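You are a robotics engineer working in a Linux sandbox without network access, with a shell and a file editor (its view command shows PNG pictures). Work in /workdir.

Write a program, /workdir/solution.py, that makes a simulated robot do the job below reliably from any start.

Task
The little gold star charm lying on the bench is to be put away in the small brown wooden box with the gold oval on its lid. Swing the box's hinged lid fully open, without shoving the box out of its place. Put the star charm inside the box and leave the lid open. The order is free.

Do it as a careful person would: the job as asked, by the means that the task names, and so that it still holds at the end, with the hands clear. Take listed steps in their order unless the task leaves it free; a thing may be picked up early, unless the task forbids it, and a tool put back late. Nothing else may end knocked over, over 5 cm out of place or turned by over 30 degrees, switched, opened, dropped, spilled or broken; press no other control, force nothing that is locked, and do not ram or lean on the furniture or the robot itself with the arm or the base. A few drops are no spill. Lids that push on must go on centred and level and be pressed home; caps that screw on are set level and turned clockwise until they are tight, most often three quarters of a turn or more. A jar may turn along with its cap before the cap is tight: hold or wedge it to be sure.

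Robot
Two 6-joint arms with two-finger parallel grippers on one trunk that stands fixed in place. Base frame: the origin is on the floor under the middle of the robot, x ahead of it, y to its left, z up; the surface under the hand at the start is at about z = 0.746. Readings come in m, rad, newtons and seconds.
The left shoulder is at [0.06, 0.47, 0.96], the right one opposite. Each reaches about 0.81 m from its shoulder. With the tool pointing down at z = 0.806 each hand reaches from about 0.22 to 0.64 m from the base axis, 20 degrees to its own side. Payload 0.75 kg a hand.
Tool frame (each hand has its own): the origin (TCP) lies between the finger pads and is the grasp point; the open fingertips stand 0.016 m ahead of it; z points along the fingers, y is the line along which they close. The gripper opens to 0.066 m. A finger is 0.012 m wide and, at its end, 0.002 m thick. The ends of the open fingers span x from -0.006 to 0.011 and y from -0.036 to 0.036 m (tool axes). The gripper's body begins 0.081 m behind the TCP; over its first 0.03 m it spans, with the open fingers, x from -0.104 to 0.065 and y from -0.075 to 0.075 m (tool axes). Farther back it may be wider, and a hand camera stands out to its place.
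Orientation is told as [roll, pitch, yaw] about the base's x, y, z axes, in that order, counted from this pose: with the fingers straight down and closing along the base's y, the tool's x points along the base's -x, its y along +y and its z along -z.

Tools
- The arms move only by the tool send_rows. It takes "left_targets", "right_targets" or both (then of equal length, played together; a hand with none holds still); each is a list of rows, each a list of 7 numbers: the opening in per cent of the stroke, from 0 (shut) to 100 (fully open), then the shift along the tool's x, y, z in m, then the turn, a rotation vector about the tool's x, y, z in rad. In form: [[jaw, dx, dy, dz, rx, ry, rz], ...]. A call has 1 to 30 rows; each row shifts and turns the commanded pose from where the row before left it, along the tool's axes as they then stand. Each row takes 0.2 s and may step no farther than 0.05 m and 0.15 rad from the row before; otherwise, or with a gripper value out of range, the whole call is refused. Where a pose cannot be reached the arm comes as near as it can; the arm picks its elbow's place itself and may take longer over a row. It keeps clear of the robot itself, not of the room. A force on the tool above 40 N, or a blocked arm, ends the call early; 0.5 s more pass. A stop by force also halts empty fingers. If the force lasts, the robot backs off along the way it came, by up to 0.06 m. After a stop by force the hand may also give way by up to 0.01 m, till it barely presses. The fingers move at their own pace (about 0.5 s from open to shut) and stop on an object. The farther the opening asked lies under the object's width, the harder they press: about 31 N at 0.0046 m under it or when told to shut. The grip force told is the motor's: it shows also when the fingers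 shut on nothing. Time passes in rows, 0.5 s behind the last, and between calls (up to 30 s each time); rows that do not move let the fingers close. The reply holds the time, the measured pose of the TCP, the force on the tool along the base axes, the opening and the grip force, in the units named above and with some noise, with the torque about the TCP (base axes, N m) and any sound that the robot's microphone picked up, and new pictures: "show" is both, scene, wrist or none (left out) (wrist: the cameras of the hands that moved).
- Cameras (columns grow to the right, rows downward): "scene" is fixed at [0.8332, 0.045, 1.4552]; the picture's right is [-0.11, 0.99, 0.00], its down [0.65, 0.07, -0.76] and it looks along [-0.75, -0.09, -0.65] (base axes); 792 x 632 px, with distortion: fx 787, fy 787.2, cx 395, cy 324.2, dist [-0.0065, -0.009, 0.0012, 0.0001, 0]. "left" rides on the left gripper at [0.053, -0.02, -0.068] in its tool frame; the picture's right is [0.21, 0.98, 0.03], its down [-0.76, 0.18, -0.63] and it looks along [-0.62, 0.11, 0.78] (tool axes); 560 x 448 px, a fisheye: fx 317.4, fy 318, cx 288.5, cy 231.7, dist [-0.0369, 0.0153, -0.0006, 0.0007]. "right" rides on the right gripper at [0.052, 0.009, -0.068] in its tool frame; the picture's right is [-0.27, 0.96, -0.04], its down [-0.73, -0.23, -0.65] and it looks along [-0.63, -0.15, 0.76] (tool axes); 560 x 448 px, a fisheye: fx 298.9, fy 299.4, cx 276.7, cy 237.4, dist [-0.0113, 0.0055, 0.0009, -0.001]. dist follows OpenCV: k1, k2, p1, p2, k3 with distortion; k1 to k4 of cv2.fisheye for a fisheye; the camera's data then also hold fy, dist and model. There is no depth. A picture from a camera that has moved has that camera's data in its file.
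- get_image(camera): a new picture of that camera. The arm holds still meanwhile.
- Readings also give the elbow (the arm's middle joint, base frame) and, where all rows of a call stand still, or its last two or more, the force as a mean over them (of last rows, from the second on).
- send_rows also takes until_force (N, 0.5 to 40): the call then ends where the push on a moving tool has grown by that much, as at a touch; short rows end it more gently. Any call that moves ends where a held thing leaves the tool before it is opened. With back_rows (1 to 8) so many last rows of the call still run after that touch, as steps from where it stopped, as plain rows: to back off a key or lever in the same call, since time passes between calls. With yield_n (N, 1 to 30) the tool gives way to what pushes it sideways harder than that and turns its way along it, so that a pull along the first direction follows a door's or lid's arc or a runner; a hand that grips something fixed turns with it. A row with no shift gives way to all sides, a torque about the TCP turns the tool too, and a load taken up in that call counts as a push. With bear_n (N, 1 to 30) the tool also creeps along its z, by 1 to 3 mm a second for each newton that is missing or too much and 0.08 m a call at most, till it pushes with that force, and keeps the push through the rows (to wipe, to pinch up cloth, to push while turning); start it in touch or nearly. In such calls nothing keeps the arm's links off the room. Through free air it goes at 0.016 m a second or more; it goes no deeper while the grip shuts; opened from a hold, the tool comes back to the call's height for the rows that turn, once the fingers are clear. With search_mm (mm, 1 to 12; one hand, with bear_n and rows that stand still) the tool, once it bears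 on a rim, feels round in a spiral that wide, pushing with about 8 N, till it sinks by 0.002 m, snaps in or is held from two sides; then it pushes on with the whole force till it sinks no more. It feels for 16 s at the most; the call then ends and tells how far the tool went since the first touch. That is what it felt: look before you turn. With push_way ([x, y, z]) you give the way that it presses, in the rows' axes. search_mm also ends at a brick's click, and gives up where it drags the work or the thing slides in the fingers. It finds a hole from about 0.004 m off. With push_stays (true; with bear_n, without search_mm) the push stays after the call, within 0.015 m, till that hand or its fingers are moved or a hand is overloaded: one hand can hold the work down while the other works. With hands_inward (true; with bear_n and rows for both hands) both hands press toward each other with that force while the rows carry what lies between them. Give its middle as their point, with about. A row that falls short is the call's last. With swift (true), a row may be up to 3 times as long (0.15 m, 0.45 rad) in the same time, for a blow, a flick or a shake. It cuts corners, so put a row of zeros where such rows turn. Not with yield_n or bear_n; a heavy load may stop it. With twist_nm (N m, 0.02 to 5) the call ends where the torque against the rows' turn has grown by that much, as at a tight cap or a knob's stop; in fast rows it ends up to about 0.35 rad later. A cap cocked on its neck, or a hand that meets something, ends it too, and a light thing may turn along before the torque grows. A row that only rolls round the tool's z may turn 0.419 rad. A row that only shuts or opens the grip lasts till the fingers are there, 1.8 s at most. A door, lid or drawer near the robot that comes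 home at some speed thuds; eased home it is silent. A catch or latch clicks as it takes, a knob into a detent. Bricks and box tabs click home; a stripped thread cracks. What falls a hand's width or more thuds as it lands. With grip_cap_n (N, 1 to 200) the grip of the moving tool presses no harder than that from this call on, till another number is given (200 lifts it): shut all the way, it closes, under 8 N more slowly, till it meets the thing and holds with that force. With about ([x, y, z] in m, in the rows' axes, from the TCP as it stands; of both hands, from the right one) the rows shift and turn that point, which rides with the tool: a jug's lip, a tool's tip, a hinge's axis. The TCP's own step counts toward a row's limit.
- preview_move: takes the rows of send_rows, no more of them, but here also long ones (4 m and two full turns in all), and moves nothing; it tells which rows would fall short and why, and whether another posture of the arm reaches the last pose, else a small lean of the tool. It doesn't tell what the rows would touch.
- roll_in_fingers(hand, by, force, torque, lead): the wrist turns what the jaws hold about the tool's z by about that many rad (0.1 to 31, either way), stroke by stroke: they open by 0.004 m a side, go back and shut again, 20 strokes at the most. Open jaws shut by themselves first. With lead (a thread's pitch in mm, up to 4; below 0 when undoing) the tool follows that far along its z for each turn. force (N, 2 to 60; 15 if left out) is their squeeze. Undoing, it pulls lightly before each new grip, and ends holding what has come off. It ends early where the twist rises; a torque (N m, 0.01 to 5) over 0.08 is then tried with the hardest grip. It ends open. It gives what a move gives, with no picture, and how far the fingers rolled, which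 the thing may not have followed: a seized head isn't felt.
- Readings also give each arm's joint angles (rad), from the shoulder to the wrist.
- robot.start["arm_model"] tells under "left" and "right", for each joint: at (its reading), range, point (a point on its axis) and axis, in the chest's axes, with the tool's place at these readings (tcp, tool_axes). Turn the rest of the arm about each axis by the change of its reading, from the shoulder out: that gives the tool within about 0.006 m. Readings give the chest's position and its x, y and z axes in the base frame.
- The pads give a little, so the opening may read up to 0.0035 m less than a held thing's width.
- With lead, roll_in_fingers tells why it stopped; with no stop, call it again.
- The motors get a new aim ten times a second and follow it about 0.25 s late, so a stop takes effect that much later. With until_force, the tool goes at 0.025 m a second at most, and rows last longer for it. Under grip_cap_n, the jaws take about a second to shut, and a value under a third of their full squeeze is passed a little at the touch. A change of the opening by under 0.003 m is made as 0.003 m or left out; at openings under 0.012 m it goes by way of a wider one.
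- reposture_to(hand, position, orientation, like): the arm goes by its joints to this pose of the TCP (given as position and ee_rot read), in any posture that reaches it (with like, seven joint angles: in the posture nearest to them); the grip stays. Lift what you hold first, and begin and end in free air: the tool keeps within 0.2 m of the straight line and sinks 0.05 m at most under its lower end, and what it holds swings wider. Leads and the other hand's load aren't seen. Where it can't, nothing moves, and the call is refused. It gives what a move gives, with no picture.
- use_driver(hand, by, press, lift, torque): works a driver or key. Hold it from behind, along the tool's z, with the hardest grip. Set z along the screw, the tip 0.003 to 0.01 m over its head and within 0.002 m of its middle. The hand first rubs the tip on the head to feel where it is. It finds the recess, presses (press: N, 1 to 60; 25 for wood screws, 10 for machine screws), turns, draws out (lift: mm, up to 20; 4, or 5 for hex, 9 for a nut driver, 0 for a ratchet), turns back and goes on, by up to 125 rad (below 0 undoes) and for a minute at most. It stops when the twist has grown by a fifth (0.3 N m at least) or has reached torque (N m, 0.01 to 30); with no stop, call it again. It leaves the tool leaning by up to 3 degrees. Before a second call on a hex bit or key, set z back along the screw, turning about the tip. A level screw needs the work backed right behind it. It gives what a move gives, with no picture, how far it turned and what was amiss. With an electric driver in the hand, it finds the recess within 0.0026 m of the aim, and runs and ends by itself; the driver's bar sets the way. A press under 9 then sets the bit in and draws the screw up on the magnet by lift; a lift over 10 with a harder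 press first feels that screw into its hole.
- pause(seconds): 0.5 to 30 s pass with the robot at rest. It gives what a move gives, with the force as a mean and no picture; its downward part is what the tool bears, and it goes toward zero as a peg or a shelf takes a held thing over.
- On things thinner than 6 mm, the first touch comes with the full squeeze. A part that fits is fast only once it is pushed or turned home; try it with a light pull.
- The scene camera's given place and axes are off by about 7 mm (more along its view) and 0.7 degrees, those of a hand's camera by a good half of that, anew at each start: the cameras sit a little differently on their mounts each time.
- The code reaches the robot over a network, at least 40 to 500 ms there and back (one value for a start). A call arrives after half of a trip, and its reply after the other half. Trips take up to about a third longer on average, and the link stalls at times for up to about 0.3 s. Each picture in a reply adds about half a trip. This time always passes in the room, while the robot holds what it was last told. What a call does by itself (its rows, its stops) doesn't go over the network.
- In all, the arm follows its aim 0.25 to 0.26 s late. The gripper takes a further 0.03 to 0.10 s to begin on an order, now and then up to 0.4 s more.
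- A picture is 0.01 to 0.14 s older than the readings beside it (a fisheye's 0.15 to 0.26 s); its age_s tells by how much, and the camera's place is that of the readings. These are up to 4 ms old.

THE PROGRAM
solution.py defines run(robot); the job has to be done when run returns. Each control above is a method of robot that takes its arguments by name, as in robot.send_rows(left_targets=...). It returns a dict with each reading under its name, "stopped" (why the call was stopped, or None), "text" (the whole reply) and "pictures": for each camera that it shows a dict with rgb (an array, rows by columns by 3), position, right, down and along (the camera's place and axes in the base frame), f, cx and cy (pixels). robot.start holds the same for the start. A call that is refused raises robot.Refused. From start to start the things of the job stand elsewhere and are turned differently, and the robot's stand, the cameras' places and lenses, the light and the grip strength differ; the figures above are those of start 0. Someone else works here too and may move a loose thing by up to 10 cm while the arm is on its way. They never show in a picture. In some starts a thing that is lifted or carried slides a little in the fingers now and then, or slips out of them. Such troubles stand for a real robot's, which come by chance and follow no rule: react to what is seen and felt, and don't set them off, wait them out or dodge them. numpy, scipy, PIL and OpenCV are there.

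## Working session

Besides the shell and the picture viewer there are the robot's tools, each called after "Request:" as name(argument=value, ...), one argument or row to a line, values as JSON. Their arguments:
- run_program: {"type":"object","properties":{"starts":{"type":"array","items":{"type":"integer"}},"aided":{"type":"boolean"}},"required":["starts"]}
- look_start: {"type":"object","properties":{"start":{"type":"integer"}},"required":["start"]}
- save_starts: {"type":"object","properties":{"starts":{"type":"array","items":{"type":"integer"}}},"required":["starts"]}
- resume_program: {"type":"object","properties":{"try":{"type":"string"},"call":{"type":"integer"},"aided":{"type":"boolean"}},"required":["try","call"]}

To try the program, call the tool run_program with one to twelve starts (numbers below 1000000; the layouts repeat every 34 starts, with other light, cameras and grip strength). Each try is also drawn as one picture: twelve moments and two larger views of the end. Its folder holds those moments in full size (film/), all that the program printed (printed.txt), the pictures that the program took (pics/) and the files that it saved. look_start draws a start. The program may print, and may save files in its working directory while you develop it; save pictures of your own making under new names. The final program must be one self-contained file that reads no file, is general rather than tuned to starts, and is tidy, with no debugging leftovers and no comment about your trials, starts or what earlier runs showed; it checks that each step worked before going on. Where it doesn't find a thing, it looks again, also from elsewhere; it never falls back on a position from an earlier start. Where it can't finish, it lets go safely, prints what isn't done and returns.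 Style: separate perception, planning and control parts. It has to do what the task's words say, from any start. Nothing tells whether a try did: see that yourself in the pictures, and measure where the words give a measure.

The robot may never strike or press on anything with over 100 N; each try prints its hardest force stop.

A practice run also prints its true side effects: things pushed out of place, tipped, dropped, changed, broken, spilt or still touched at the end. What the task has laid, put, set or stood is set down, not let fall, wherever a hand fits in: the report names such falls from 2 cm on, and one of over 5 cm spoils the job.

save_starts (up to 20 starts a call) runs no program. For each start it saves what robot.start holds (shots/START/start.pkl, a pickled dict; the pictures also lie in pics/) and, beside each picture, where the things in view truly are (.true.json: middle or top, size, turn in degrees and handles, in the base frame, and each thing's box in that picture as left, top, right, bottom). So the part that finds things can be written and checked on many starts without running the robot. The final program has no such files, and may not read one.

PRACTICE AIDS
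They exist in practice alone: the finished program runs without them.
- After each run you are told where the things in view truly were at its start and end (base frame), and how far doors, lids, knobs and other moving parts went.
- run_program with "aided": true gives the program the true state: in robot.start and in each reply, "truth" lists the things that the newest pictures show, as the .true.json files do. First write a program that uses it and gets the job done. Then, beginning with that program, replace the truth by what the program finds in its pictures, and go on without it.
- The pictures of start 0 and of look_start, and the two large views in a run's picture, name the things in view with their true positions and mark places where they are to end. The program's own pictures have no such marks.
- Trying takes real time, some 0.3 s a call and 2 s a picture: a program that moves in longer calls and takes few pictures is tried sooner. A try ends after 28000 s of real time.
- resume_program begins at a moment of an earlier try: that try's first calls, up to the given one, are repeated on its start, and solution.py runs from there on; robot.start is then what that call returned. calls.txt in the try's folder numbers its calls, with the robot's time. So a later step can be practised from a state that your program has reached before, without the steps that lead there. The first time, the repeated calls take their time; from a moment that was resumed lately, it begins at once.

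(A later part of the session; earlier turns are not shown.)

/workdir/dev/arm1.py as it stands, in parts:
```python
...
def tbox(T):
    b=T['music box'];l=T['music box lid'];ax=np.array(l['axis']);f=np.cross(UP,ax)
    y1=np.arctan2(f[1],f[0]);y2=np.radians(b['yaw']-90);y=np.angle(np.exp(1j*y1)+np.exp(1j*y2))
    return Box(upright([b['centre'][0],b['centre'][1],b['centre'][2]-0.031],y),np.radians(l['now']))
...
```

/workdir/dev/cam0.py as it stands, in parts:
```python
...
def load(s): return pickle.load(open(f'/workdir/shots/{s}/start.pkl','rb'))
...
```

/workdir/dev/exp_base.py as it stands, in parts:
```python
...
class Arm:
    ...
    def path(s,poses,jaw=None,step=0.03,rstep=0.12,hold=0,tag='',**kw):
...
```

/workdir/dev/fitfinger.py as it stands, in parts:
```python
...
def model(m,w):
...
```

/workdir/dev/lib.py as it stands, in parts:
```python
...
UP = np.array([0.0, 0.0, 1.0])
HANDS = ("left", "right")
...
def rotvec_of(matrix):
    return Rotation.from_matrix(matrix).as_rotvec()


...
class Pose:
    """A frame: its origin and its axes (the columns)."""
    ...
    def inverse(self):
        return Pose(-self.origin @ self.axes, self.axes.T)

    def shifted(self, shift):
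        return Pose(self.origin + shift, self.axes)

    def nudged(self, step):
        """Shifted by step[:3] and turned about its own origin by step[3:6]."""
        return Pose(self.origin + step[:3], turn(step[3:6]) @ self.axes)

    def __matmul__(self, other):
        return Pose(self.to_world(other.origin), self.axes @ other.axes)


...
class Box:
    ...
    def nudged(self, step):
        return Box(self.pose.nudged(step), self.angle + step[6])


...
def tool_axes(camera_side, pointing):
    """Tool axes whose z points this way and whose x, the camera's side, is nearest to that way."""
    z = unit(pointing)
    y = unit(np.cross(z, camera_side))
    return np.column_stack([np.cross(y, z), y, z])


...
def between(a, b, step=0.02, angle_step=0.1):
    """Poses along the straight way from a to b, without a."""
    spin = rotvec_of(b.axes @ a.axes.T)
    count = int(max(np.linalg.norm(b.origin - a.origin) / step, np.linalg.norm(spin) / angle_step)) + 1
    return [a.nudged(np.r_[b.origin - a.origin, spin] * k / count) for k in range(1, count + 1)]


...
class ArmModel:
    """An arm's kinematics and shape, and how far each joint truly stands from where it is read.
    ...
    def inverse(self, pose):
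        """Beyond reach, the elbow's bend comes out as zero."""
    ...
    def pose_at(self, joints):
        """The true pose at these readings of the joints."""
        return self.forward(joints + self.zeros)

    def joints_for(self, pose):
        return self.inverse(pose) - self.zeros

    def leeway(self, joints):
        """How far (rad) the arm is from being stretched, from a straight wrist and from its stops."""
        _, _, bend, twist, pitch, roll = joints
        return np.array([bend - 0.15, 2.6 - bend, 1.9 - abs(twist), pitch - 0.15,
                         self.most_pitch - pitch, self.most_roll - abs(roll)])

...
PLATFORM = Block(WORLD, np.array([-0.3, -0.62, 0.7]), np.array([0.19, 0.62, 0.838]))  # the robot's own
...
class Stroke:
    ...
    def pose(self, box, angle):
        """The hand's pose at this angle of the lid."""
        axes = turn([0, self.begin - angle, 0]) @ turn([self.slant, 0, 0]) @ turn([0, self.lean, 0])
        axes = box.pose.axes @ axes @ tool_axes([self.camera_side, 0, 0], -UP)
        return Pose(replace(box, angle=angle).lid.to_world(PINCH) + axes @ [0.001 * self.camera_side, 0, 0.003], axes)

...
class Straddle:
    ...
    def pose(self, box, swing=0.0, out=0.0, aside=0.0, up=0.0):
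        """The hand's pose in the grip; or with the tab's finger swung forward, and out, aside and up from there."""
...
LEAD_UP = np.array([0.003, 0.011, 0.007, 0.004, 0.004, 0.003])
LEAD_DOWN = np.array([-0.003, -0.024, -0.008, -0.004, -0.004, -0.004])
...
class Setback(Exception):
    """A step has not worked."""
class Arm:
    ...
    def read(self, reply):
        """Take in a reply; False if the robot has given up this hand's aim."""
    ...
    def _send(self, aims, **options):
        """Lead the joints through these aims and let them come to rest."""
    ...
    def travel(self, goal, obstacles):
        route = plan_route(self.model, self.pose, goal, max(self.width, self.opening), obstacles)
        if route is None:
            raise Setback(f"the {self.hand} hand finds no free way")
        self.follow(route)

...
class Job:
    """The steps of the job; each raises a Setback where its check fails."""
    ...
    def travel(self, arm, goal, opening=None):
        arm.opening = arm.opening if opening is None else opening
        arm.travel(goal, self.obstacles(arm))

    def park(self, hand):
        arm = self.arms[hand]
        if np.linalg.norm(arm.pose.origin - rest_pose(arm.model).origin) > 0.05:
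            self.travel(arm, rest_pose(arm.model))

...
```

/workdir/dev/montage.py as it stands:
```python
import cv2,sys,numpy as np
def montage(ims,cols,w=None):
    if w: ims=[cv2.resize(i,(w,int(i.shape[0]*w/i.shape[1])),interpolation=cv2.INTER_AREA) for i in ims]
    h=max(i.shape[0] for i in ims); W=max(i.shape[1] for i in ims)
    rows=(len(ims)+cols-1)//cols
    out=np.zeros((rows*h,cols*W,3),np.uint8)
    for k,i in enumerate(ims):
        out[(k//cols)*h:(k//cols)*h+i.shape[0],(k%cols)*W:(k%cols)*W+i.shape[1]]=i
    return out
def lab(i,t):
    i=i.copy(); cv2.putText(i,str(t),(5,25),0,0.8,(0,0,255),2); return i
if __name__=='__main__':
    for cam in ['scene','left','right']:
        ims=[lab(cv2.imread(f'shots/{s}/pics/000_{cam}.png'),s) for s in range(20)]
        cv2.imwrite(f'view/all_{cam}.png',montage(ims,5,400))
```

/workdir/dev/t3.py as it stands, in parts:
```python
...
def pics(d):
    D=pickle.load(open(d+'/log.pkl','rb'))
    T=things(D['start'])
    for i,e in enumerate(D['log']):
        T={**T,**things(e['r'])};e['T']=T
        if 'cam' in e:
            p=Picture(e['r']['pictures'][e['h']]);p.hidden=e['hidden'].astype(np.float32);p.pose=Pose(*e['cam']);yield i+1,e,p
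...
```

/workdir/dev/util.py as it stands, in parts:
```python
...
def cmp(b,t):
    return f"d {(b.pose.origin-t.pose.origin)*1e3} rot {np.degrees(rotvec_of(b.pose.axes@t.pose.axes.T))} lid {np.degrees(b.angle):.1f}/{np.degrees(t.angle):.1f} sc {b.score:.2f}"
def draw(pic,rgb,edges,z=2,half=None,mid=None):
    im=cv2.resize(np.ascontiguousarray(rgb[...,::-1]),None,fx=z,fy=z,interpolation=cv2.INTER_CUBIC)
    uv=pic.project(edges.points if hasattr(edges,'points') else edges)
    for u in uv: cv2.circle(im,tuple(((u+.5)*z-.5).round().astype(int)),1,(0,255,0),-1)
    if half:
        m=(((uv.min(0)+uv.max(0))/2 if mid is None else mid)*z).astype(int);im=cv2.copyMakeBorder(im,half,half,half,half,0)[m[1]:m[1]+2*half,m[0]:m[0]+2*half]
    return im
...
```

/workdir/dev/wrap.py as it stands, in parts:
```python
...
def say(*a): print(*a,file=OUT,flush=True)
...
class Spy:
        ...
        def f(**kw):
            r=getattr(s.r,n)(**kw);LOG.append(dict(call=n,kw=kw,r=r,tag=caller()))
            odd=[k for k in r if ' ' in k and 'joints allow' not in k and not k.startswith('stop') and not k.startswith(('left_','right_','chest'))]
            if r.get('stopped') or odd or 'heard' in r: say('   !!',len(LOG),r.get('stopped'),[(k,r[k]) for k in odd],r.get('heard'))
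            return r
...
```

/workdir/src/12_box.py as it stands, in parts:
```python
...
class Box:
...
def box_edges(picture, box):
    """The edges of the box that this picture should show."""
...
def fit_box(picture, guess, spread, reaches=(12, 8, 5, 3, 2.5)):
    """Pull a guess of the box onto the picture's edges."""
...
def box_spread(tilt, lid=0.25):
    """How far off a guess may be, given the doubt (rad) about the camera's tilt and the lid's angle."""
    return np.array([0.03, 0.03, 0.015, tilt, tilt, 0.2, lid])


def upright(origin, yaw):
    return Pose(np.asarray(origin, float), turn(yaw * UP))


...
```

```bash
cd /workdir; cat src/30_arm.py src/40_job.py; cat dev/e13.py dev/wrap.py
```

```text
# =================================================================== control

# Per joint: how far the aim has to lead it to move it up or down, the least move worth making, its stiffness.
LEAD_UP = np.array([0.003, 0.011, 0.007, 0.004, 0.004, 0.003])
LEAD_DOWN = np.array([-0.003, -0.024, -0.008, -0.004, -0.004, -0.004])
LEAST_MOVE = np.array([0.001, 0.001, 0.002, 0.003, 0.003, 0.012])
STIFFNESS = np.array([160, 295, 420, 80, 250, 10])


class Setback(Exception):
    """A step has not worked."""


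class Arm:
    """Moves one soft arm accurately, by leading each joint by what its friction takes."""

    def __init__(self, robot, hand, arms):
        self.robot, self.hand, self.arms = robot, hand, arms
        self.width = self.opening = robot.start[hand + "_width"]
        picture = Picture(robot.start["pictures"][hand])
        picture = picture.seen_from(self._tool(robot.start).inverse() @ picture.pose)
        self.camera, _ = fit_camera_mount(picture, self.width)
        self.model = ArmModel(robot.start, hand, self.camera.origin)
        self.aim = self.joints = self.model.inverse(self._tool(robot.start) @ TIP_IN_TOOL)
        self.offset, self.play = (LEAD_UP + LEAD_DOWN) / 2, (LEAD_UP - LEAD_DOWN) / 2
        self.last_way = np.zeros(6)

    @property
    def pose(self):
        return self.model.pose_at(self.joints)

    def blocks(self):
        return self.model.blocks(self.pose, self.width)

    def _tool(self, reply):
        axes = Rotation.from_euler("xyz", reply[self.hand + "_ee_rot"]).as_matrix() @ np.diag([-1.0, 1.0, -1.0])
        return Pose(np.array(reply[self.hand + "_position"]), axes)

    def read(self, reply):
        """Take in a reply; False if the robot has given up this hand's aim."""
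        self.joints = self.model.inverse(self._tool(reply) @ TIP_IN_TOOL)
        self.width, self.load = reply[self.hand + "_width"], np.array(reply[self.hand + "_force"])
        self.torque = np.array(reply[self.hand + "_wrist_torque"])
        kept = not reply["stopped"] and f"{self.hand} hand out of reach" not in reply["text"]
        if not kept:
            self.aim, self.last_way = self.joints, np.zeros(6)
        return kept

    def _send(self, aims, **options):
        """Lead the joints through these aims and let them come to rest."""
        tools = [self.model.forward(aim) @ TIP_IN_TOOL.inverse() for aim in [self.aim, *aims, aims[-1]]]
        tools = tools[:1] + [pose for a, b in zip(tools, tools[1:]) for pose in between(a, b, 0.049, 0.149)]
        steps = [a.inverse() @ b for a, b in zip(tools, tools[1:])]
        jaw = min(100.0, 100 * self.opening / STROKE)
        rows = [np.r_[jaw, step.origin, rotvec_of(step.axes)].tolist() for step in steps]
        for first in range(0, len(rows), 30):
            reply = self.robot.send_rows(**{self.hand + "_targets": rows[first:first + 30]}, **options)
            kept = {hand: arm.read(reply) for hand, arm in self.arms.items()}
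            if not kept[self.hand]:
                raise Setback(f"the {self.hand} hand was stopped: {reply['stopped'] or 'out of reach'}")
        self.aim = aims[-1]

    def follow(self, route, free=True):
        """Go through these joint angles. A free move, touching nothing, also tells the joints' friction."""
        start = reached = self.joints
        aim, way, aims = self.aim, np.zeros(6), []
        for joints in route:
            moves = np.abs(joints - reached) > LEAST_MOVE
            way = np.where(moves, np.sign(joints - reached), way)
            reached = np.where(moves, joints, reached)
            aim = np.where(moves, joints + self.offset + way * self.play, aim)
            aims.append(aim)
        self._send(aims)
        if free:
            self._learn_friction(way, np.abs(reached - start).max() < 0.1)

    def _learn_friction(self, way, short):
        surplus = (self.aim - self.joints - self.offset - way * self.play) * np.abs(way)
        turned_back = short & (way * self.last_way < 0)
        usual = (LEAD_UP - LEAD_DOWN) / 2
        play = np.clip(self.play + turned_back * way * surplus / 2, 0.5 * usual, 2 * usual)
        self.offset = self.offset + surplus - way * (play - self.play)
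        self.play, self.last_way = play, np.where(way == 0, self.last_way, way)

    def glide(self, poses, step=0.01, free=True):
        """Go in straight lines through these poses, by this much in each row."""
        stops = [self.pose, *poses]
        route = [self.model.joints_for(pose) for a, b in zip(stops, stops[1:]) for pose in between(a, b, step, 0.06)]
        least = min(0.0, self.model.leeway(self.joints).min())
        if min(self.model.leeway(joints).min() for joints in route) < least:
            raise Setback(f"the {self.hand} hand cannot reach that far")
        self.follow(route, free)

    def settle(self, pose, tolerance=0.001):
        for _ in range(5):
            off = self.pose.inverse() @ pose
            if np.abs(off.origin).max() < tolerance and np.linalg.norm(rotvec_of(off.axes)) < 0.03:
                return
            self.glide([pose])

    def travel(self, goal, obstacles):
        route = plan_route(self.model, self.pose, goal, max(self.width, self.opening), obstacles)
        if route is None:
            raise Setback(f"the {self.hand} hand finds no free way")
        self.follow(route)

    def _wind_up(self, force, torque=(0, 0, 0)):
        """How far the aim has to lie beyond the joints for the fingertips to bear with this force and torque."""
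        poses = [self.model.pose_at(self.joints + step) for step in 1e-4 * np.eye(6)]
        work = [(pose.origin - self.pose.origin) @ force + rotvec_of(pose.axes @ self.pose.axes.T) @ torque
                for pose in poses]
        return np.array(work) / 1e-4 / STIFFNESS

    def _ease_to(self, aim):
        self._send(np.linspace(self.aim, aim, int(np.abs(aim - self.aim).max() / 0.015) + 2)[1:])

    def twist(self, path, axis):
        """Turn about the axis along path(angle), harder at each step; yields the angle and the torque."""
        joints = self.model.joints_for(path(0.0))
        lead = np.clip(self.model.joints_for(path(0.05)) - joints, -self.play, self.play)
        aim, angle = joints + self.offset + lead, 0.0
        while True:
            pace = np.clip((FORCE_LIMIT - 6 - np.linalg.norm(self.load)) / 10, -1, 1)
            astray = self.model.joints_for(path(angle + 0.008 * pace)) - self.joints
            aim = aim + 0.7 * astray + self._wind_up(np.zeros(3), 0.4 * axis)
            self._ease_to(aim)
            turned = rotvec_of(self.pose.axes @ path(0.0).axes.T)
            across = axis - (axis @ self.pose.axes[:, 2]) * self.pose.axes[:, 2]
            angle = turned @ across / (axis @ across)
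            yield angle, -self.torque @ axis

    def relax(self):
        self._ease_to(self.joints + self.offset)

    def bear_down(self, force):
        """Press on what the fingertips touch, till the motors tell this force."""
        for _ in range(6):
            missing = force - self.load[2]
            if missing < 2:
                break
            self._ease_to(self.aim + self._wind_up(-min(10.0, 0.7 * missing) * UP))

    def set_jaws(self, opening, force=200):
        self.opening = opening
        self._send([self.aim], grip_cap_n=force)

    def look(self):
        picture = Picture(self.robot.get_image(camera=self.hand)["pictures"][self.hand])
        picture.hidden = finger_mask(picture.seen_from(self.camera), self.width)
        return picture.seen_from(self.pose @ TIP_IN_TOOL.inverse() @ self.camera)


LATCHED_BELOW = np.radians(4.5)
OPEN_FROM = np.radians(97)


class Job:
    """The steps of the job; each raises a Setback where its check fails."""

    def __init__(self, robot):
        self.robot, self.arms = robot, {}
        for hand in HANDS:
            self.arms[hand] = Arm(robot, hand, self.arms)
        self.models = {hand: arm.model for hand, arm in self.arms.items()}
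        self.tracker = BoxTracker(self.models, find_box(Picture(robot.start["pictures"]["scene"]), box_spread(0.01), (0.03, 0.25)))
        self.unlatched = False

    @property
    def box(self):
        return self.tracker.box

    # ---- getting about

    def obstacles(self, arm):
        return obstacles_with(self.box) + self.arms[other_hand(arm.hand)].blocks()

    def travel(self, arm, goal, opening=None):
        arm.opening = arm.opening if opening is None else opening
        arm.travel(goal, self.obstacles(arm))

    def park(self, hand):
        arm = self.arms[hand]
        if np.linalg.norm(arm.pose.origin - rest_pose(arm.model).origin) > 0.05:
            self.travel(arm, rest_pose(arm.model))

    # ---- looking

    def sight_box(self, arm, lid_doubt=0.02, either_way=False):
        picture = arm.look()
        spread = box_spread(0.012 if arm.hand in self.tracker.calibrated else 0.07, lid_doubt)
        seen = refind_box(picture, self.box, spread)
        if seen is None:
            raise Setback("the box is not in sight")
        self.tracker.update(arm.hand, arm.joints, right_way_round(picture, seen, spread) if either_way else seen)

    def survey_box(self, hand):
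        arm = self.arms[hand]
        self.park(other_hand(hand))
        self.travel(arm, plan_view(arm.model, self.box.pose.to_world([0, 0, 0.07]), 0.11, self.obstacles(arm)), STROKE)
        self.sight_box(arm, 0.04, either_way=True)

    def home_in(self, arm, goal_of, distances, opening, lid_doubt=0.02):
        """Go to goal_of(distance) for each distance in turn, with a look at the box before each further step."""
        before = self.box
        self.travel(arm, goal_of(distances[0]), opening)
        for distance in distances[1:]:
            self.sight_box(arm, lid_doubt)
            if np.linalg.norm(self.box.tab - before.tab) > 0.02:
                raise Setback("the box has moved")
            arm.settle(goal_of(distance), 0.001 if distance == distances[-1] else 0.002)

    # ---- the lid

    def open_lid(self):
        if self.box.angle < LATCHED_BELOW and not self.unlatched:
            self.unlatch()
        for _ in range(7):
            if self.box.angle > OPEN_FROM:
                return
            self.swing_lid()
        raise Setback("the lid does not open fully")

    def unlatch(self):
        """One hand holds the box down while the other lifts the lid out of its catch."""
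        for hand in set(HANDS) - self.tracker.calibrated:
            self.survey_box(hand)
        self.tracker.box = replace(self.box, angle=0.0)
        plan = plan_unlatch(self.models, self.box)
        if plan is None:
            raise Setback("the hands cannot both reach the box")
        straddle, hold = plan
        twister, holder = self.arms[straddle.hand], self.arms[hold.hand]
        self.park(twister.hand)
        self.home_in(holder, lambda up: hold.pose(self.box).shifted(up * UP), (0.05, 0.012, 0.008), 0, 0.003)
        self.home_in(twister, lambda up: straddle.pose(self.box, *BESIDE_TAB, up), (0.065, 0.036, 0.032), STROKE, 0.003)
        twister.glide([straddle.pose(self.box, *BESIDE_TAB)], 0.005)
        self.sight_box(twister, 0.003)
        twister.settle(straddle.pose(self.box, *BESIDE_TAB))
        shut_height = self.tab_height(twister)
        try:
            twister.glide(straddle.way_in(self.box), 0.002)
            twister.set_jaws(STROKE - 0.01, GENTLE_GRIP)
            if twister.width < STROKE - 0.007:
                raise Setback("the fingers have missed the tab")
            self.sight_box(twister, 0.003)
            holder.settle(hold.pose(self.box).shifted(0.004 * UP))
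            holder.glide([hold.pose(self.box).shifted(-0.003 * UP)], 0.002, free=False)
            holder.bear_down(firmest_press(holder.joints))
            self.twist_lid_up(twister, straddle)
        finally:
            twister.set_jaws(STROKE)
            twister.relax()
            holder.relax()
            holder.glide([holder.pose.shifted(0.03 * UP)], 0.005, free=False)
            for pose in straddle.way_out(self.box, twister.pose):
                twister.glide([pose], 0.003)
        rise = self.tab_height(twister) - shut_height
        twister.glide([twister.pose.shifted(0.06 * UP)])
        if rise < 0.002:
            raise Setback("the lid's catch has not let go")
        self.tracker.box = replace(self.box, angle=rise / PINCH[0])
        self.unlatched = True

    def tab_height(self, arm):
        return fit_box(arm.look(), self.box, box_spread(0.005, 0.04)).tab[2]

    def twist_lid_up(self, arm, straddle):
        arm.set_jaws(STROKE - 0.01)
        box, grip, height = self.box, arm.pose, self.tab_height(arm)
        turning = arm.twist(lambda angle: straddle.twisted(box, grip, angle), straddle.axis(box))
        for angle, torque in itertools.islice(turning, 25):
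            if torque > MOST_TORQUE or angle > MOST_TWIST or (angle > 0.03 and self.tab_height(arm) > height + 0.0038):
                return

    def swing_lid(self):
        """Pinch the tab and carry the lid along its arc for one stroke."""
        stroke = plan_stroke(self.models, self.box, {hand: arm.pose for hand, arm in self.arms.items()})
        if stroke is None:
            raise Setback("no hand reaches the lid's tab")
        arm = self.arms[stroke.hand]
        if arm.hand not in self.tracker.calibrated:
            self.survey_box(arm.hand)
        self.park(other_hand(arm.hand))
        self.home_in(arm, lambda back: backed_off(stroke.pose(self.box, self.box.angle), back), (APPROACH, 0.016, 0.012), TAB_OPENING)
        box = self.box
        try:
            arm.glide([stroke.pose(box, box.angle)], 0.004, free=False)
            arm.set_jaws(0, GENTLE_GRIP)
            if arm.width < 0.012:
                raise Setback("the fingers have missed the tab")
            grip = stroke.pose(box, box.angle).inverse() @ arm.pose
            arm.glide([stroke.pose(box, angle) @ grip for angle in np.arange(stroke.end, box.angle, -0.05)[::-1]])
            self.tracker.box = replace(box, angle=stroke.end)
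        finally:
            arm.set_jaws(TAB_OPENING)
            arm.glide([backed_off(arm.pose, APPROACH)])
        self.sight_box(arm, 0.1)


GENTLE_GRIP = 8
MOST_TORQUE, MOST_TWIST = 2.6, 0.16

def run(robot):
    J=Job(robot)
    for h in HANDS: J.park(h)
    J.survey_box('left' if J.box.pose.origin[1]>0 else 'right')
    J.open_lid()
    for h in HANDS: J.survey_box(h)
    for h in HANDS: J.park(h)
    robot.get_image(camera='scene')
    T=things(LOG[-1]['r'])
    if 'star charm' in T:
        a=J.arms['right'];c=np.array(T['star charm']['centre'])
        for d in (0.12,0.04):
            v=plan_view(a.model,c,d,J.obstacles(a))
            if v: J.travel(a,v,0.04);a.look()
        J.park('right')


# ------------------------------------------------ development wrapper
import pickle,traceback,sys,time
LOG=[];OUT=open('out.txt','w');ARMS={}
np.set_printoptions(suppress=True,linewidth=220,precision=1)
def say(*a): print(*a,file=OUT,flush=True)
def things(r): return {x['name']:x for x in (r.get('truth') or [])}
def tstr(r):
    T=things(r);ex=''
    if 'music box lid' in T: ex+=f" lid {T['music box lid']['now']}"
    if 'music box' in T: ex+=f" box {T['music box']['centre']} {T['music box']['yaw']} t{T['music box']['tilt']}"
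    if 'star charm' in T: ex+=f" star {T['star charm']['centre']} t{T['star charm']['tilt']}"
    return ex
def caller():
    n=[];f=sys._getframe(2)
    while f and f.f_code.co_name not in('run','main','real_run'):
        if f.f_code.co_name not in ('_send','follow','dsend','dfollow'): n.append(f.f_code.co_name)
        f=f.f_back
    return '<'.join(n[:3])
class Spy:
    def __init__(s,r): s.r=r;s.start=r.start;s.Refused=r.Refused
    def __getattr__(s,n):
        def f(**kw):
            r=getattr(s.r,n)(**kw);LOG.append(dict(call=n,kw=kw,r=r,tag=caller()))
            odd=[k for k in r if ' ' in k and 'joints allow' not in k and not k.startswith('stop') and not k.startswith(('left_','right_','chest'))]
            if r.get('stopped') or odd or 'heard' in r: say('   !!',len(LOG),r.get('stopped'),[(k,r[k]) for k in odd],r.get('heard'))
            return r
        return f
_s,_f,_l=Arm._send,Arm.follow,Arm.look
def dsend(s,aims,**kw):
    ok=_s(s,aims,**kw);e=LOG[-1];e.update(h=s.hand,aim=s.aim,q=s.joints,pose=(s.pose.origin,s.pose.axes));r=e['r']
    g=s.__dict__.pop('goal',None)
    say(len(LOG),s.hand[0],e['tag'],'at',s.pose.origin*1e3,'' if g is None else f'miss {(s.model.forward(s.joints).origin-s.model.forward(g).origin)*1e3}','w',round(s.width*1e3,1),'F',np.array(r[s.hand+'_force']).round(0),tstr(r))
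    return ok
def dfollow(s,route,free=True): s.goal=route[-1];return _f(s,route,free)
def dlook(s,*a,**k):
    p=_l(s,*a,**k);LOG[-1].update(h=s.hand,cam=(p.pose.origin,p.pose.axes),mount=(s.camera.origin,s.camera.axes),width=s.width,hidden=p.hidden.astype(bool),pose=(s.pose.origin,s.pose.axes));return p
Arm._send,Arm.follow,Arm.look=dsend,dfollow,dlook
_u=BoxTracker.update
def dupd(s,hand,joints,b):
    box=s.box;_u(s,hand,joints,b)
    say('   sight',len(LOG),hand,round(b.score,2),(b.pose.origin-box.pose.origin)*1e3,np.degrees(rotvec_of(b.pose.axes@box.pose.axes.T)),'lid',np.degrees(b.angle).round(1),'box',s.box.pose.origin*1e3,np.degrees(s.box.yaw).round(1),tstr(LOG[-1]['r']))
    LOG[-1]['box']=(b.pose.origin,b.pose.axes,b.angle)
BoxTracker.update=dupd
def spy_on(owner,name,show):
    f=owner[name] if isinstance(owner,dict) else getattr(owner,name)
    def g(*a,**k):
        t=time.process_time();v=f(*a,**k);t=time.process_time()-t
        say('   k',name,len(LOG),show(v,*a),f'cpu{t:.0f}' if t>1.5 else '');return v
    owner.__setitem__(name,g) if isinstance(owner,dict) else setattr(owner,name,g)
spy_on(Job,'tab_height',lambda v,j,a:f"{v*1e3:.1f} w {a.width*1e3:.1f} tq {a.torque@j.box.front:.1f} Fz {a.load[2]:.0f} {tstr(LOG[-1]['r'])}")
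spy_on(globals(),'plan_stroke',lambda v,*a:v)
spy_on(globals(),'plan_unlatch',lambda v,*a:v and v[0])
_si=Setback.__init__
def dsi(s,*a): _si(s,*a);say('   !! Setback',len(LOG),*a)
Setback.__init__=dsi
real_run=run
def run(robot):
    t=time.process_time()
    try: real_run(Spy(robot))
    except Exception: say(traceback.format_exc());print('EXC')
    finally:
        say('cpu',round(time.process_time()-t,1));pickle.dump(dict(start=robot.start,log=LOG),open('log.pkl','wb'))
```

```bash
cd /workdir; cp -r src /tmp/src_bak1; python - <<'E'
import re
p='src/20_kin.py';s=open(p).read()
s=s.replace('''    def leeway(self, joints):''','''    def slopes(self, joints):
        """How the hand shifts (rows 0 to 2) and turns (rows 3 to 5) with each joint."""
        here = self.pose_at(joints)
        return np.column_stack([here.step_to(self.pose_at(joints + step)) for step in 1e-4 * np.eye(6)]) / 1e-4

    def leeway(self, joints):''')
s=s.replace('''    spin = rotvec_of(b.axes @ a.axes.T)
    count = int(max(np.linalg.norm(b.origin - a.origin) / step, np.linalg.norm(spin) / angle_step)) + 1
    return [a.nudged(np.r_[b.origin - a.origin, spin] * k / count) for k in range(1, count + 1)]''','''    way = a.step_to(b)
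    count = int(max(np.linalg.norm(way[:3]) / step, np.linalg.norm(way[3:]) / angle_step)) + 1
    return [a.nudged(way * k / count) for k in range(1, count + 1)]''')
open(p,'w').write(s)
p='src/00_head.py';s=open(p).read()
s=s.replace('''    def __matmul__(self, other):''','''    def step_to(self, other):
        return np.r_[other.origin - self.origin, rotvec_of(other.axes @ self.axes.T)]

    def __matmul__(self, other):''')
open(p,'w').write(s)
p='src/30_arm.py';s=open(p).read()
a=s.index('# Per joint');b=s.index('class Setback')
s=s[:a]+'''# Per joint: how far the aim leads it on average, and how much more or less when it moves up or down.
OFFSET = np.array([0.0, -0.0065, -0.0005, 0.0, 0.0, 0.0])
PLAY = np.array([0.003, 0.0175, 0.0075, 0.004, 0.004, 0.0035])
STIFFNESS = np.array([160, 230, 250, 40, 40, 10])
AIM_NOISE = np.array([0.0005] * 3 + [0.0045] * 3)  # of the pose that the motors are told


'''+s[b:]
s=s.replace('''class Arm:
''','''class Friction:
    """A Kalman filter over the joints' offset and play, which change as the arm moves."""

    def __init__(self):
        self.state = np.r_[OFFSET, PLAY]
        self.covariance = self.doubt = np.diag(np.r_[0.3 * PLAY, 0.25 * PLAY] ** 2)

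    def lead(self, way):
        return self.state[:6] + way * self.state[6:]

    def learn(self, way, lead, distance, noise):
        self.covariance = self.covariance + min(1.0, distance / 1.5) * (self.doubt - self.covariance)
        moved = way != 0
        slopes = np.hstack([np.eye(6), np.diag(way)])[moved]
        noise = (noise + np.diag(0.06 * PLAY) ** 2)[np.ix_(moved, moved)]
        gain = self.covariance @ slopes.T @ np.linalg.inv(slopes @ self.covariance @ slopes.T + noise)
        self.state = self.state + gain @ (lead - self.lead(way))[moved]
        self.covariance = self.covariance - gain @ slopes @ self.covariance


class Arm:
''')
s=s.replace('''        self.offset, self.play = (LEAD_UP + LEAD_DOWN) / 2, (LEAD_UP - LEAD_DOWN) / 2
        self.last_way = np.zeros(6)
''','''        self.friction = Friction()
''')
s=s.replace("self.aim, self.last_way = self.joints, np.zeros(6)","self.aim = self.joints")
a=s.index('    def follow');b=s.index('    def settle')
s=s[:a]+'''    def _aim_noise(self, joints):
        """The covariance of the joints' aims."""
        root = np.linalg.solve(self.model.slopes(joints), np.diag(AIM_NOISE))
        return root @ root.T

    def follow(self, route, free=True):
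        """Go through these joint angles. A free move, touching nothing, also tells the joints' friction."""
        route = np.vstack([self.joints, route])
        steps = np.diff(route, axis=0)
        ways = np.sign(np.vstack([steps[0], steps]))
        self._send(route + self.friction.lead(ways))
        noise = self._aim_noise(self.joints)
        last_stretch = (steps * np.cumprod(ways[:0:-1] == ways[-1], axis=0)[::-1]).sum(0)
        clear = free & (last_stretch ** 2 > 2 * np.diag(noise))
        self.friction.learn(ways[-1] * clear, self.aim - self.joints, np.abs(steps[:, :5]).sum(0).max(), noise)

    def _decisive(self, start, goal):
        """The goal, tilted a trace so that each joint clearly moves: the aim's noise upsets one that barely does."""
        joints = self.model.joints_for(goal)
        slopes, noise = self.model.slopes(joints), np.sqrt(np.diag(self._aim_noise(joints)))
        tilts = np.array([(0, 0, 0, x, y, 0) for x, y in itertools.product(np.linspace(-0.024, 0.024, 13), repeat=2)])
        moves = joints - self.model.joints_for(start) + np.linalg.solve(slopes, tilts.T).T
        upset = np.linalg.norm(slopes[:3], axis=0) * noise * np.exp(-0.3 * (moves / noise) ** 2)
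        return goal.nudged(tilts[np.argmin((upset ** 2).sum(1) + ((0.03 * tilts) ** 2).sum(1))])

    def glide(self, poses, step=0.01, free=True):
        """Go in straight lines through these poses, by this much in each row."""
        stops = [self.pose, *poses]
        stops[-1] = self._decisive(*stops[-2:])
        route = [self.model.joints_for(pose) for a, b in zip(stops, stops[1:]) for pose in between(a, b, step, 0.06)]
        least = min(0.0, self.model.leeway(self.joints).min())
        if min(self.model.leeway(joints).min() for joints in route) < least:
            raise Setback(f"the {self.hand} hand cannot reach that far")
        self.follow(route, free)

'''+s[b:]
open(p,'w').write(s)
E
cat > dev/e14.py <<'E'
def run(robot):
    J=Job(robot)
    for h in HANDS: J.park(h)
    rng=np.random.default_rng(0);a=J.arms['right'];D=[]
    L=Friction.learn
    def dl(s,*x): D.append(x+(a.model.slopes(a.joints),));L(s,*x)
    Friction.learn=dl
    dec=Arm._decisive
    for y in (0.08,0.04,-0.1):
        base=Pose(np.array([0.33,y,0.96]),tool_axes([-1,0,0],-UP))
        a.travel(base,[PLATFORM])
        for mode in (1,0):
            Arm._decisive=dec if mode else (lambda s,x,g:g)
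            E=[]
            for i in range(25):
                g=base.shifted(rng.normal(size=3)*0.003)
                a.glide([g]);E.append(a.pose.step_to(g)*1e3)
            E=np.array(E);n=np.linalg.norm(E[:,:3],axis=1)
            say('   k bend %.2f mode %d'%(a.joints[2],mode),'rms',np.sqrt((E**2).mean(0)),'med %.1f max %.1f'%(np.median(n),n.max()),a.friction.state*1e3)
    pickle.dump(D,open('fr.pkl','wb'))
E
bash dev/build.sh; cat dev/lib.py dev/e14.py dev/wrap.py > solution.py; cat dev/k.sh; cat dev/build.sh; python - <<'E'
import sys;sys.path.insert(0,'dev')
from lib import *
import pickle
st=pickle.load(open('shots/1/start.pkl','rb'))
m=ArmModel(st,'right',np.array([.05,0,-.068]))
for y in (0.1,0.08,0.06,0.04,0,-0.1): print(y,m.inverse(Pose(np.array([0.33,y,0.96]),tool_axes([-1,0,0],-UP))).round(2))
print(m.upper,m.fore,m.wrist_to_tip)
E
```

```text
for d in "$@"; do echo == $d; cat $d/out.txt | sed "${STAR:-s/ star.*//}" | grep -e ' k ' -e '!!' -e "${PAT:-sight}" -e Error -e ^cpu| sed -E 's/np.float64//g; s/([0-9]\.[0-9]{3})[0-9]+/\1/g; s/ +/ /g; s/\. / /g; s/\[ /[/g; s/\.?\s?\]/]/g; s/, /,/g; s/camera_side/cs/; s/hand=//; s/([ ,[])0\./\1./g' | cut -c1-150; done
#!/bin/bash
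cd /workdir; cat src/[0-9]*.py > dev/lib.py
0.1 [1.13 1.24 0.   0.   1.9  1.13]
0.08 [ 1.11  1.23  0.   -0.    1.91  1.11]
0.06 [1.1  1.22 0.   0.   1.92 1.1 ]
0.04 [1.08 1.21 0.   0.   1.93 1.08]
0 [1.05 0.93 0.54 0.   1.68 1.05]
-0.1 [0.94 0.56 1.16 0.   1.43 0.94]
0.30587992742251 0.3000403472868274 [0.0022     0.         0.21571813]
```

```bash
cd /workdir; sed -i 's/for y in (0.08,0.04,-0.1):/for y in (-0.008,-0.035,-0.15):/' dev/e14.py; cat dev/lib.py dev/e14.py dev/wrap.py > solution.py
```

```text
(no output)
```

Request:
run_program(
  starts=[1,14],
  aided=true,
)

```text
start 1: the program ran to its end; ended at 213 s after 155 calls; force stops 0; side effects: none; picture: runs/030_start1/film.png
truly, at the start (base frame, m): music box lid middle [0.329, 0.004, 0.822], turned to -0.0 degrees (shut 0.0, open 100.0); star charm middle [0.398, -0.161, 0.757], turned 63.0 degrees; music box middle [0.329, 0.004, 0.785], turned 98.0 degrees; music box crank middle [0.388, 0.03, 0.784], turned to 0.5 degrees (shut 0.0, open 360.0); nail drill bit middle [0.364, 0.264, 0.766], turned to 0.0 degrees (shut 0.0, open 360.0); ring middle [0.463, 0.177, 0.761], turned -68.0 degrees; bangle middle [0.5, 0.131, 0.763], turned -68.0 degrees; ring dish middle [0.494, 0.147, 0.76], turned -68.0 degrees; ring middle [0.497, 0.191, 0.762], turned -68.0 degrees; felt cleaning pad middle [0.505, 0.252, 0.768]; nail drill switch middle [0.384, 0.354, 0.784], slid to 0.0 (shut 0.0, open 0.008); make-up brush middle [0.51, 0.031, 0.764], turned 4.0 degrees; nail drill middle [0.383, 0.35, 0.767], turned -102.0 degrees; make-up brush middle [0.513, 0.002, 0.764], turned 4.0 degrees; nail polish cap middle [0.523, 0.341, 0.809], turned -64.0 degrees; brush washer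 key middle [0.477, -0.147, 0.782], slid to -0.0 (shut 0.0, open 0.002)
truly, at the end (base frame, m): music box lid middle [0.329, 0.004, 0.822], turned to -0.0 degrees (shut 0.0, open 100.0); star charm middle [0.398, -0.161, 0.757], turned 63.0 degrees; music box middle [0.329, 0.004, 0.785], turned 98.0 degrees; brush washer key middle [0.477, -0.147, 0.782], slid to -0.0 (shut 0.0, open 0.002); gel brush middle [0.489, 0.473, 0.834], turned -86.0 degrees; gel brush middle [0.487, 0.499, 0.834], turned -86.0 degrees; water jug middle [0.488, -0.301, 0.817], turned -79.0 degrees; music box crank middle [0.388, 0.03, 0.784], turned to 0.5 degrees (shut 0.0, open 360.0); brush washer mat middle [0.543, -0.128, 0.788], turned to -0.0 degrees (shut 0.0, open 360.0); brush washer middle [0.529, -0.132, 0.793], turned -74.0 degrees; nail drill switch middle [0.384, 0.354, 0.784], slid to 0.0 (shut 0.0, open 0.008); gel brush pot middle [0.488, 0.486, 0.797], turned -86.0 degrees; nail polish cap middle [0.521, 0.377, 0.809], turned -83.0 degrees; nail drill middle [0.383, 0.35, 0.767], turned -102.0 degrees; loose nail tip middle [0.403, 0.46, 0.757], turned 39.0 degrees; nail polish cap middle [0.523, 0.341, 0.809], turned -64.0 degrees
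truly, parts that move: music box lid turns from 0 (shut) to 100 (open) degrees: -0 at the start, -0 to -0 on the way, -0 at the end; music box crank turns from 0 (shut) to 360 (open) degrees: 0.5 at the start, 0.5 to 0.5 on the way, 0.5 at the end; nail drill bit turns from 0 (shut) to 360 (open) degrees: 0 at the start, 0 to 0 on the way, 0 at the end; nail drill switch slides from 0 (shut) to 8 (open) mm: 0 at the start, 0 to 0 on the way, 0 at the end; brush washer key slides from 0 (shut) to 2 (open) mm: -0 at the start, -0 to -0 on the way, -0 at the end; bag sealer arm turns from 0 (shut) to 18 (open) degrees: -0 at the start, -0 to -0 on the way, -0 at the end; brush washer mat turns from 0 (shut) to 360 (open) degrees: -0 at the start, -0 to -0 on the way, -0 at the end

start 14: the program ran to its end; ended at 211 s after 155 calls; force stops 0; side effects: none; picture: runs/030_start14/film.png
truly, at the start (base frame, m): music box lid middle [0.422, 0.0, 0.811], turned to -0.0 degrees (shut 0.0, open 100.0); star charm middle [0.314, -0.091, 0.746], turned -92.0 degrees; music box middle [0.422, 0.0, 0.774], turned 134.0 degrees; music box crank middle [0.455, 0.055, 0.773], turned to 0.5 degrees (shut 0.0, open 360.0); brush washer key middle [0.561, -0.152, 0.771], slid to -0.0 (shut 0.0, open 0.002); nail drill bit middle [0.45, 0.205, 0.754], turned to 0.0 degrees (shut 0.0, open 360.0); nail drill switch middle [0.448, 0.296, 0.773], slid to 0.0 (shut 0.0, open 0.008); nail drill middle [0.448, 0.293, 0.756], turned -89.0 degrees; brush washer mat middle [0.616, -0.193, 0.776], turned to -0.0 degrees (shut 0.0, open 360.0); brush washer middle [0.604, -0.184, 0.781], turned -126.0 degrees; water jug middle [0.575, -0.339, 0.806], turned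 -109.0 degrees; bangle middle [0.526, 0.068, 0.751], turned -126.0 degrees; ring middle [0.545, 0.125, 0.75], turned -126.0 degrees; make-up brush middle [0.585, -0.06, 0.753], turned 1.0 degrees; ring dish middle [0.536, 0.081, 0.749], turned -126.0 degrees; make-up brush middle [0.598, -0.1, 0.753], turned -10.0 degrees
truly, at the end (base frame, m): music box lid middle [0.422, 0.0, 0.811], turned to -0.0 degrees (shut 0.0, open 100.0); star charm middle [0.314, -0.091, 0.746], turned -92.0 degrees; music box middle [0.422, 0.0, 0.774], turned 134.0 degrees; brush washer key middle [0.561, -0.152, 0.771], slid to -0.0 (shut 0.0, open 0.002); music box crank middle [0.455, 0.055, 0.773], turned to 0.5 degrees (shut 0.0, open 360.0); gel brush middle [0.583, 0.438, 0.823], turned -89.0 degrees; nail drill switch middle [0.448, 0.296, 0.773], slid to 0.0 (shut 0.0, open 0.008); loose nail tip middle [0.496, 0.403, 0.745], turned 36.0 degrees; emery board middle [0.493, 0.503, 0.745], turned -86.0 degrees; nail drill middle [0.448, 0.293, 0.756], turned -89.0 degrees; gel brush pot middle [0.583, 0.425, 0.786], turned -89.0 degrees; brush washer mat middle [0.616, -0.193, 0.776], turned to -0.0 degrees (shut 0.0, open 360.0); brush washer middle [0.604, -0.184, 0.781], turned -126.0 degrees; water jug middle [0.575, -0.339, 0.806], turned -109.0 degrees; loose nail tip middle [0.532, 0.394, 0.745], turned -69.0 degrees; emery board middle [0.527, 0.519, 0.745], turned -96.0 degrees
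truly, parts that move: music box lid turns from 0 (shut) to 100 (open) degrees: -0 at the start, -0 to -0 on the way, -0 at the end; music box crank turns from 0 (shut) to 360 (open) degrees: 0.5 at the start, 0.5 to 0.5 on the way, 0.5 at the end; brush washer key slides from 0 (shut) to 2 (open) mm: -0 at the start, -0 to -0 on the way, -0 at the end; nail drill bit turns from 0 (shut) to 360 (open) degrees: 0 at the start, 0 to 0 on the way, 0 at the end; nail drill switch slides from 0 (shut) to 8 (open) mm: 0 at the start, 0 to 0 on the way, 0 at the end; brush washer mat turns from 0 (shut) to 360 (open) degrees: -0 at the start, -0 to -0 on the way, -0 at the end; bag sealer arm turns from 0 (shut) to 18 (open) degrees: -0 at the start, -0 to -0 on the way, -0 at the end
```

```bash
cd /workdir; grep -h -e ' k ' -e Error runs/030_start*/out.txt | sed -E 's/ +/ /g'
```

```text
 k bend 0.58 mode 1 rms [ 0.7 0.6 1.4 10.8 8.5 2.7] med 1.0 max 6.2 [ 0.6 -13. -0.7 -0.6 -0.4 0.1 2.3 20.5 6.3 2.5 4.4 3.6]
 k bend 0.63 mode 0 rms [0.7 0.6 1.1 4.2 2.6 2.1] med 1.3 max 3.0 [ 0.3 -12.8 -0.5 -0.4 -1.1 0.4 2.4 21.1 6. 2.5 4.6 3.9]
 k bend 0.83 mode 1 rms [ 0.7 0.5 0.7 8.9 10.3 2.3] med 0.9 max 2.0 [ 0.7 -12.8 1.3 -0.9 -1.2 0.2 2.2 20.8 6.6 2.4 4.9 4.1]
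 k bend 0.83 mode 0 rms [0.5 0.6 0.9 2.5 2.4 2.3] med 1.0 max 2.6 [ 1.3 -10.8 -0.5 -0.9 -2.1 0.4 2.1 20.3 7.1 2.6 4.3 4.2]
 k bend 1.34 mode 1 rms [ 0.6 0.4 0.6 10.1 10.4 3. ] med 0.7 max 2.3 [ 1.6 -6.3 -1.6 -3.6 -1.7 1.5 2.7 17.4 7.1 2.5 5. 4.5]
 k bend 1.35 mode 0 rms [0.8 0.9 0.8 3.5 2.6 3.7] med 1.4 max 2.3 [ 1.9 -5.9 -2.2 -3.8 -1.8 2.4 2.6 17.9 7.2 2.5 5.1 4.8]
 k bend 0.54 mode 1 rms [ 0.9 0.8 1.8 9. 11. 3.2] med 1.4 max 7.3 [ 1.7 -15.1 4.3 3.2 0.5 2.2 2.6 22.6 6.4 3.3 3.7 3.4]
 k bend 0.62 mode 0 rms [0.9 1. 0.7 3.8 3. 2.7] med 1.3 max 2.8 [ 0.8 -16. 3.5 3.3 -0.7 1.7 2.5 22.8 6.7 3.5 4.2 3.7]
 k bend 0.84 mode 1 rms [ 0.8 0.8 0.7 10.3 8.2 2.6] med 1.1 max 2.6 [ 0.9 -13.9 1.3 2.5 -0.8 1.8 1.9 23. 8. 1.5 4. 3.7]
 k bend 0.83 mode 0 rms [0.7 0.8 1.1 2.9 1.7 2.4] med 1.3 max 3.0 [ 1.3 -12. 2.4 2.2 -0.2 1.6 2.4 21.1 6.9 1.6 3.8 3.7]
 k bend 1.34 mode 1 rms [ 0.7 0.6 0.6 10.4 9.4 2.9] med 1.0 max 1.8 [ 2.2 -11.6 3.2 0.8 1.2 2.5 2. 19.3 5.9 2.4 4. 4. ]
 k bend 1.34 mode 0 rms [0.9 0.8 0.7 2.4 2.1 2.9] med 1.4 max 2.1 [ 2.4 -12. 3.2 0.7 1.2 2.5 2.2 20.3 6.5 2.5 4. 4.2]
```

```bash
cd /workdir; cat > dev/fr.py <<'E'
import sys,pickle,itertools,numpy as np
sys.path.insert(0,'dev')
from lib import *
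np.set_printoptions(suppress=True,linewidth=200,precision=1)
for d in sys.argv[1:]:
    D=pickle.load(open(d+'/fr.pkl','rb'));f=Friction();E=[]
    for way,lead,dist,noise,J in D:
        E.append(np.linalg.norm(J[:3]@((lead-f.lead(way))*(way!=0)))*1e3);f.learn(way,lead,dist,noise)
    E=np.array(E).reshape(3,51);print(E[:,:14])
    for way,lead,*_ in D[:6]: print(way,lead*1e3)
E
python dev/fr.py runs/030_start1 runs/030_start14
```

```text
[[0.3 0.6 4.8 1.1 2.2 0.6 1.6 1.2 0.5 0.8 1.  0.4 0.5 1.7]
 [1.1 1.  0.9 0.3 1.2 1.  0.8 2.  0.7 0.9 1.7 0.8 1.4 0.9]
 [3.3 0.2 0.9 0.6 0.6 1.1 0.9 0.3 0.6 0.5 1.5 0.8 0.9 0.6]]
[ 1.  1. -1. -1.  1.  1.] [ 4.   9.6 -6.4 -6.6  3.   2.2]
[-1.  1. -1.  1.  1. -0.] [ 0.4  4.7  1.  -2.6 -3.9 -3.9]
[ 1. -1.  1. -1. -1.  0.] [  4.8 -34.9  10.   -8.9  -9.7   6.6]
[ 1.  1. -1. -1.  1.  0.] [  5.1  10.5 -11.8  -5.3   6.8   6.9]
[ 1. -1.  1.  1. -1.  1.] [  0.3 -27.3  -4.8   2.2   2.4   4.7]
[ 1. -1.  1. -1. -1.  1.] [  3.2 -37.   12.5  -7.3 -10.7   2. ]
[[2.  7.5 1.3 1.  1.  0.8 1.7 1.2 1.1 3.2 2.6 1.  0.7 1.9]
 [0.5 1.2 1.2 1.1 0.5 2.6 0.4 1.2 1.2 2.1 1.1 0.5 1.2 0.2]
 [2.8 0.6 1.5 1.  1.1 1.3 1.8 0.3 1.  1.  0.2 0.7 1.7 0.9]]
[ 1.  1. -1. -1.  1.  1.] [-0.6 -3.2 17.   2.9 -9.2  2.3]
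[-1. -1.  1.  1. -1. -0.] [ -3.8 -48.3  25.6   4.2 -14.5  -4.9]
[ 1. -1.  1. -1. -1.  0.] [  3.2 -45.2  22.7  -1.9 -11.4   7.7]
[-1.  1. -1.  1.  1. -0.] [-2.5  9.2 -8.6  4.   7.7 -0.8]
[ 1. -1.  1. -1. -1.  1.] [  3.4 -39.1  12.9  -1.   -4.8   7.3]
[ 1. -1.  1.  1. -1.  1.] [ -0.8 -41.4  18.3  11.6 -10.8   3.3]
```

```bash
cd /workdir; cat dev/t3.py dev/tw.py dev/util.py; grep -n -e sight -e '!!' runs/027_start19/out.txt | sed 's/ star.*//' | cut -c1-200 | tail -4
```

```text
from util import *
def pics(d):
    D=pickle.load(open(d+'/log.pkl','rb'))
    T=things(D['start'])
    for i,e in enumerate(D['log']):
        T={**T,**things(e['r'])};e['T']=T
        if 'cam' in e:
            p=Picture(e['r']['pictures'][e['h']]);p.hidden=e['hidden'].astype(np.float32);p.pose=Pose(*e['cam']);yield i+1,e,p
if __name__=='__main__':
  ims=[]
  for d in sys.argv[1:]:
    for i,e,p in pics(d):
        t=tbox(e['T']);lib.CLEAR_SCORE=0.1;f=refind_box(p,t,box_spread(0.07,0.04));print(d,i,cmp(f,t),p.red.dtype)
        ims.append(draw(p,e['r']['pictures'][e['h']]['rgb'],box_edges(p,f),1))
  cv2.imwrite('view/a.png',montage(ims[:8],4,350))
from util import *
D=pickle.load(open(sys.argv[1]+'/log.pkl','rb'));L=D['log'];box=tbox(things(D['start']));p0=None
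np.set_printoptions(precision=1)
for i,e in enumerate(L):
    if 'twist' in e['tag'] and 'q' in e:
        h=e['h'];P=Pose(*e['pose']);p0=p0 or P;r=e['r'];o=other_hand(h);T=things(r);A=box.pose.axes
        print(i+1,f"w{r[h+'_width']*1e3:.1f} g{r[h+'_grasp_force']:.0f}",(P.origin-p0.origin)@A*1e3,np.degrees(rotvec_of(P.axes@p0.axes.T)@A),'F',(r[h+'_force']@A).round().astype(int),'T',r[h+'_wrist_torque']@A,'lead',((e['aim']-e['q'])*1e3).round().astype(int),'H',(r[o+'_force']@A).round().astype(int),T.get('music box lid',{}).get('now'))
        q=e['q']
print(q)
import sys,pickle,json,time,glob;sys.path.insert(0,'/workdir/dev')
import lib;from lib import *
from montage import *
from cam0 import load,truth
from exp_base import things
np.set_printoptions(suppress=True,linewidth=200,precision=2)
def tbox(T):
    b=T['music box'];l=T['music box lid'];ax=np.array(l['axis']);f=np.cross(UP,ax)
    y1=np.arctan2(f[1],f[0]);y2=np.radians(b['yaw']-90);y=np.angle(np.exp(1j*y1)+np.exp(1j*y2))
    return Box(upright([b['centre'][0],b['centre'][1],b['centre'][2]-0.031],y),np.radians(l['now']))
def cmp(b,t):
    return f"d {(b.pose.origin-t.pose.origin)*1e3} rot {np.degrees(rotvec_of(b.pose.axes@t.pose.axes.T))} lid {np.degrees(b.angle):.1f}/{np.degrees(t.angle):.1f} sc {b.score:.2f}"
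def draw(pic,rgb,edges,z=2,half=None,mid=None):
    im=cv2.resize(np.ascontiguousarray(rgb[...,::-1]),None,fx=z,fy=z,interpolation=cv2.INTER_CUBIC)
    uv=pic.project(edges.points if hasattr(edges,'points') else edges)
    for u in uv: cv2.circle(im,tuple(((u+.5)*z-.5).round().astype(int)),1,(0,255,0),-1)
    if half:
        m=(((uv.min(0)+uv.max(0))/2 if mid is None else mid)*z).astype(int);im=cv2.copyMakeBorder(im,half,half,half,half,0)[m[1]:m[1]+2*half,m[0]:m[0]+2*half]
    return im
def toolpose(r,h):
    return Pose(np.array(r[h+'_position']),Rotation.from_euler('xyz',r[h+'_ee_rot']).as_matrix()@np.diag([-1.,1,-1]))
def mount(r,h):
    p=Picture(r['pictures'][h]);tp=toolpose(r,h);g=tp.inverse()@p.pose
    m,sc=fit_camera_mount(p.seen_from(g),r[h+'_width']);return m,sc,g
def handpic(r,h,m):
    p=Picture(r['pictures'][h]);p.hidden=finger_mask(p.seen_from(m),r[h+'_width']);p.pose=toolpose(r,h)@m;return p
19:   sight 19 left 0.72 [-0.2 -1.  -0.5] [0.2 0.1 0. ] lid 0.0 box [306.9 159.  752.3] 103.4  lid -0.0 box [0.307, 0.155, 0.783] -166.0 t0
22:   sight 22 left 0.73 [-0.7 -0.8  0.7] [ 0.1  0.2 -0.4] lid 0.0 box [307.2 158.  752.7] 103.1  lid -0.0 box [0.307, 0.155, 0.783] -166.0 t0
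27:   sight 27 left 0.78 [-0.9 -4.3 -0.5] [  -0.1    0.1 -177.5] lid -0.0 box [306.5 153.4 752.5] -74.4  lid 0.0 box [0.305, 0.15, 0.783] -164.0 t0
28:   !! Setback 27 the right hand cannot reach that far
```

```bash
cd /workdir; cat > dev/t4.py <<'E'
from t3 import *
prev=None;ims=[]
for i,e,p in pics(sys.argv[1]):
    if i==int(sys.argv[2]):
        g=Box(upright(prev[0],np.arctan2(prev[1][1,0],prev[1][0,0])),0.0);t=tbox(e['T'])
        for R in ((12,8,5,3,2.5),(24,16,12,8,5,3,2.5)):
            f=fit_box(p,g,box_spread(0.012,0.003),R);print(cmp(f,t));ims.append(draw(p,e['r']['pictures'][e['h']]['rgb'],box_edges(p,f),1))
        f=Box(Pose(*e['box'][:2]),0);ims.append(draw(p,e['r']['pictures'][e['h']]['rgb'],box_edges(p,f),1))
    if 'box' in e: prev=e['box']
cv2.imwrite('view/a.png',montage(ims,3,480))
E
python dev/t4.py runs/027_start19 27
```

```text
d [ 1.66  8.17 -2.33] rot [ 0.06  0.   -0.28] lid 0.0/0.0 sc 0.20
d [1.51 3.39 0.17] rot [ 0.08 -0.01 -0.51] lid 0.0/0.0 sc 0.77
```

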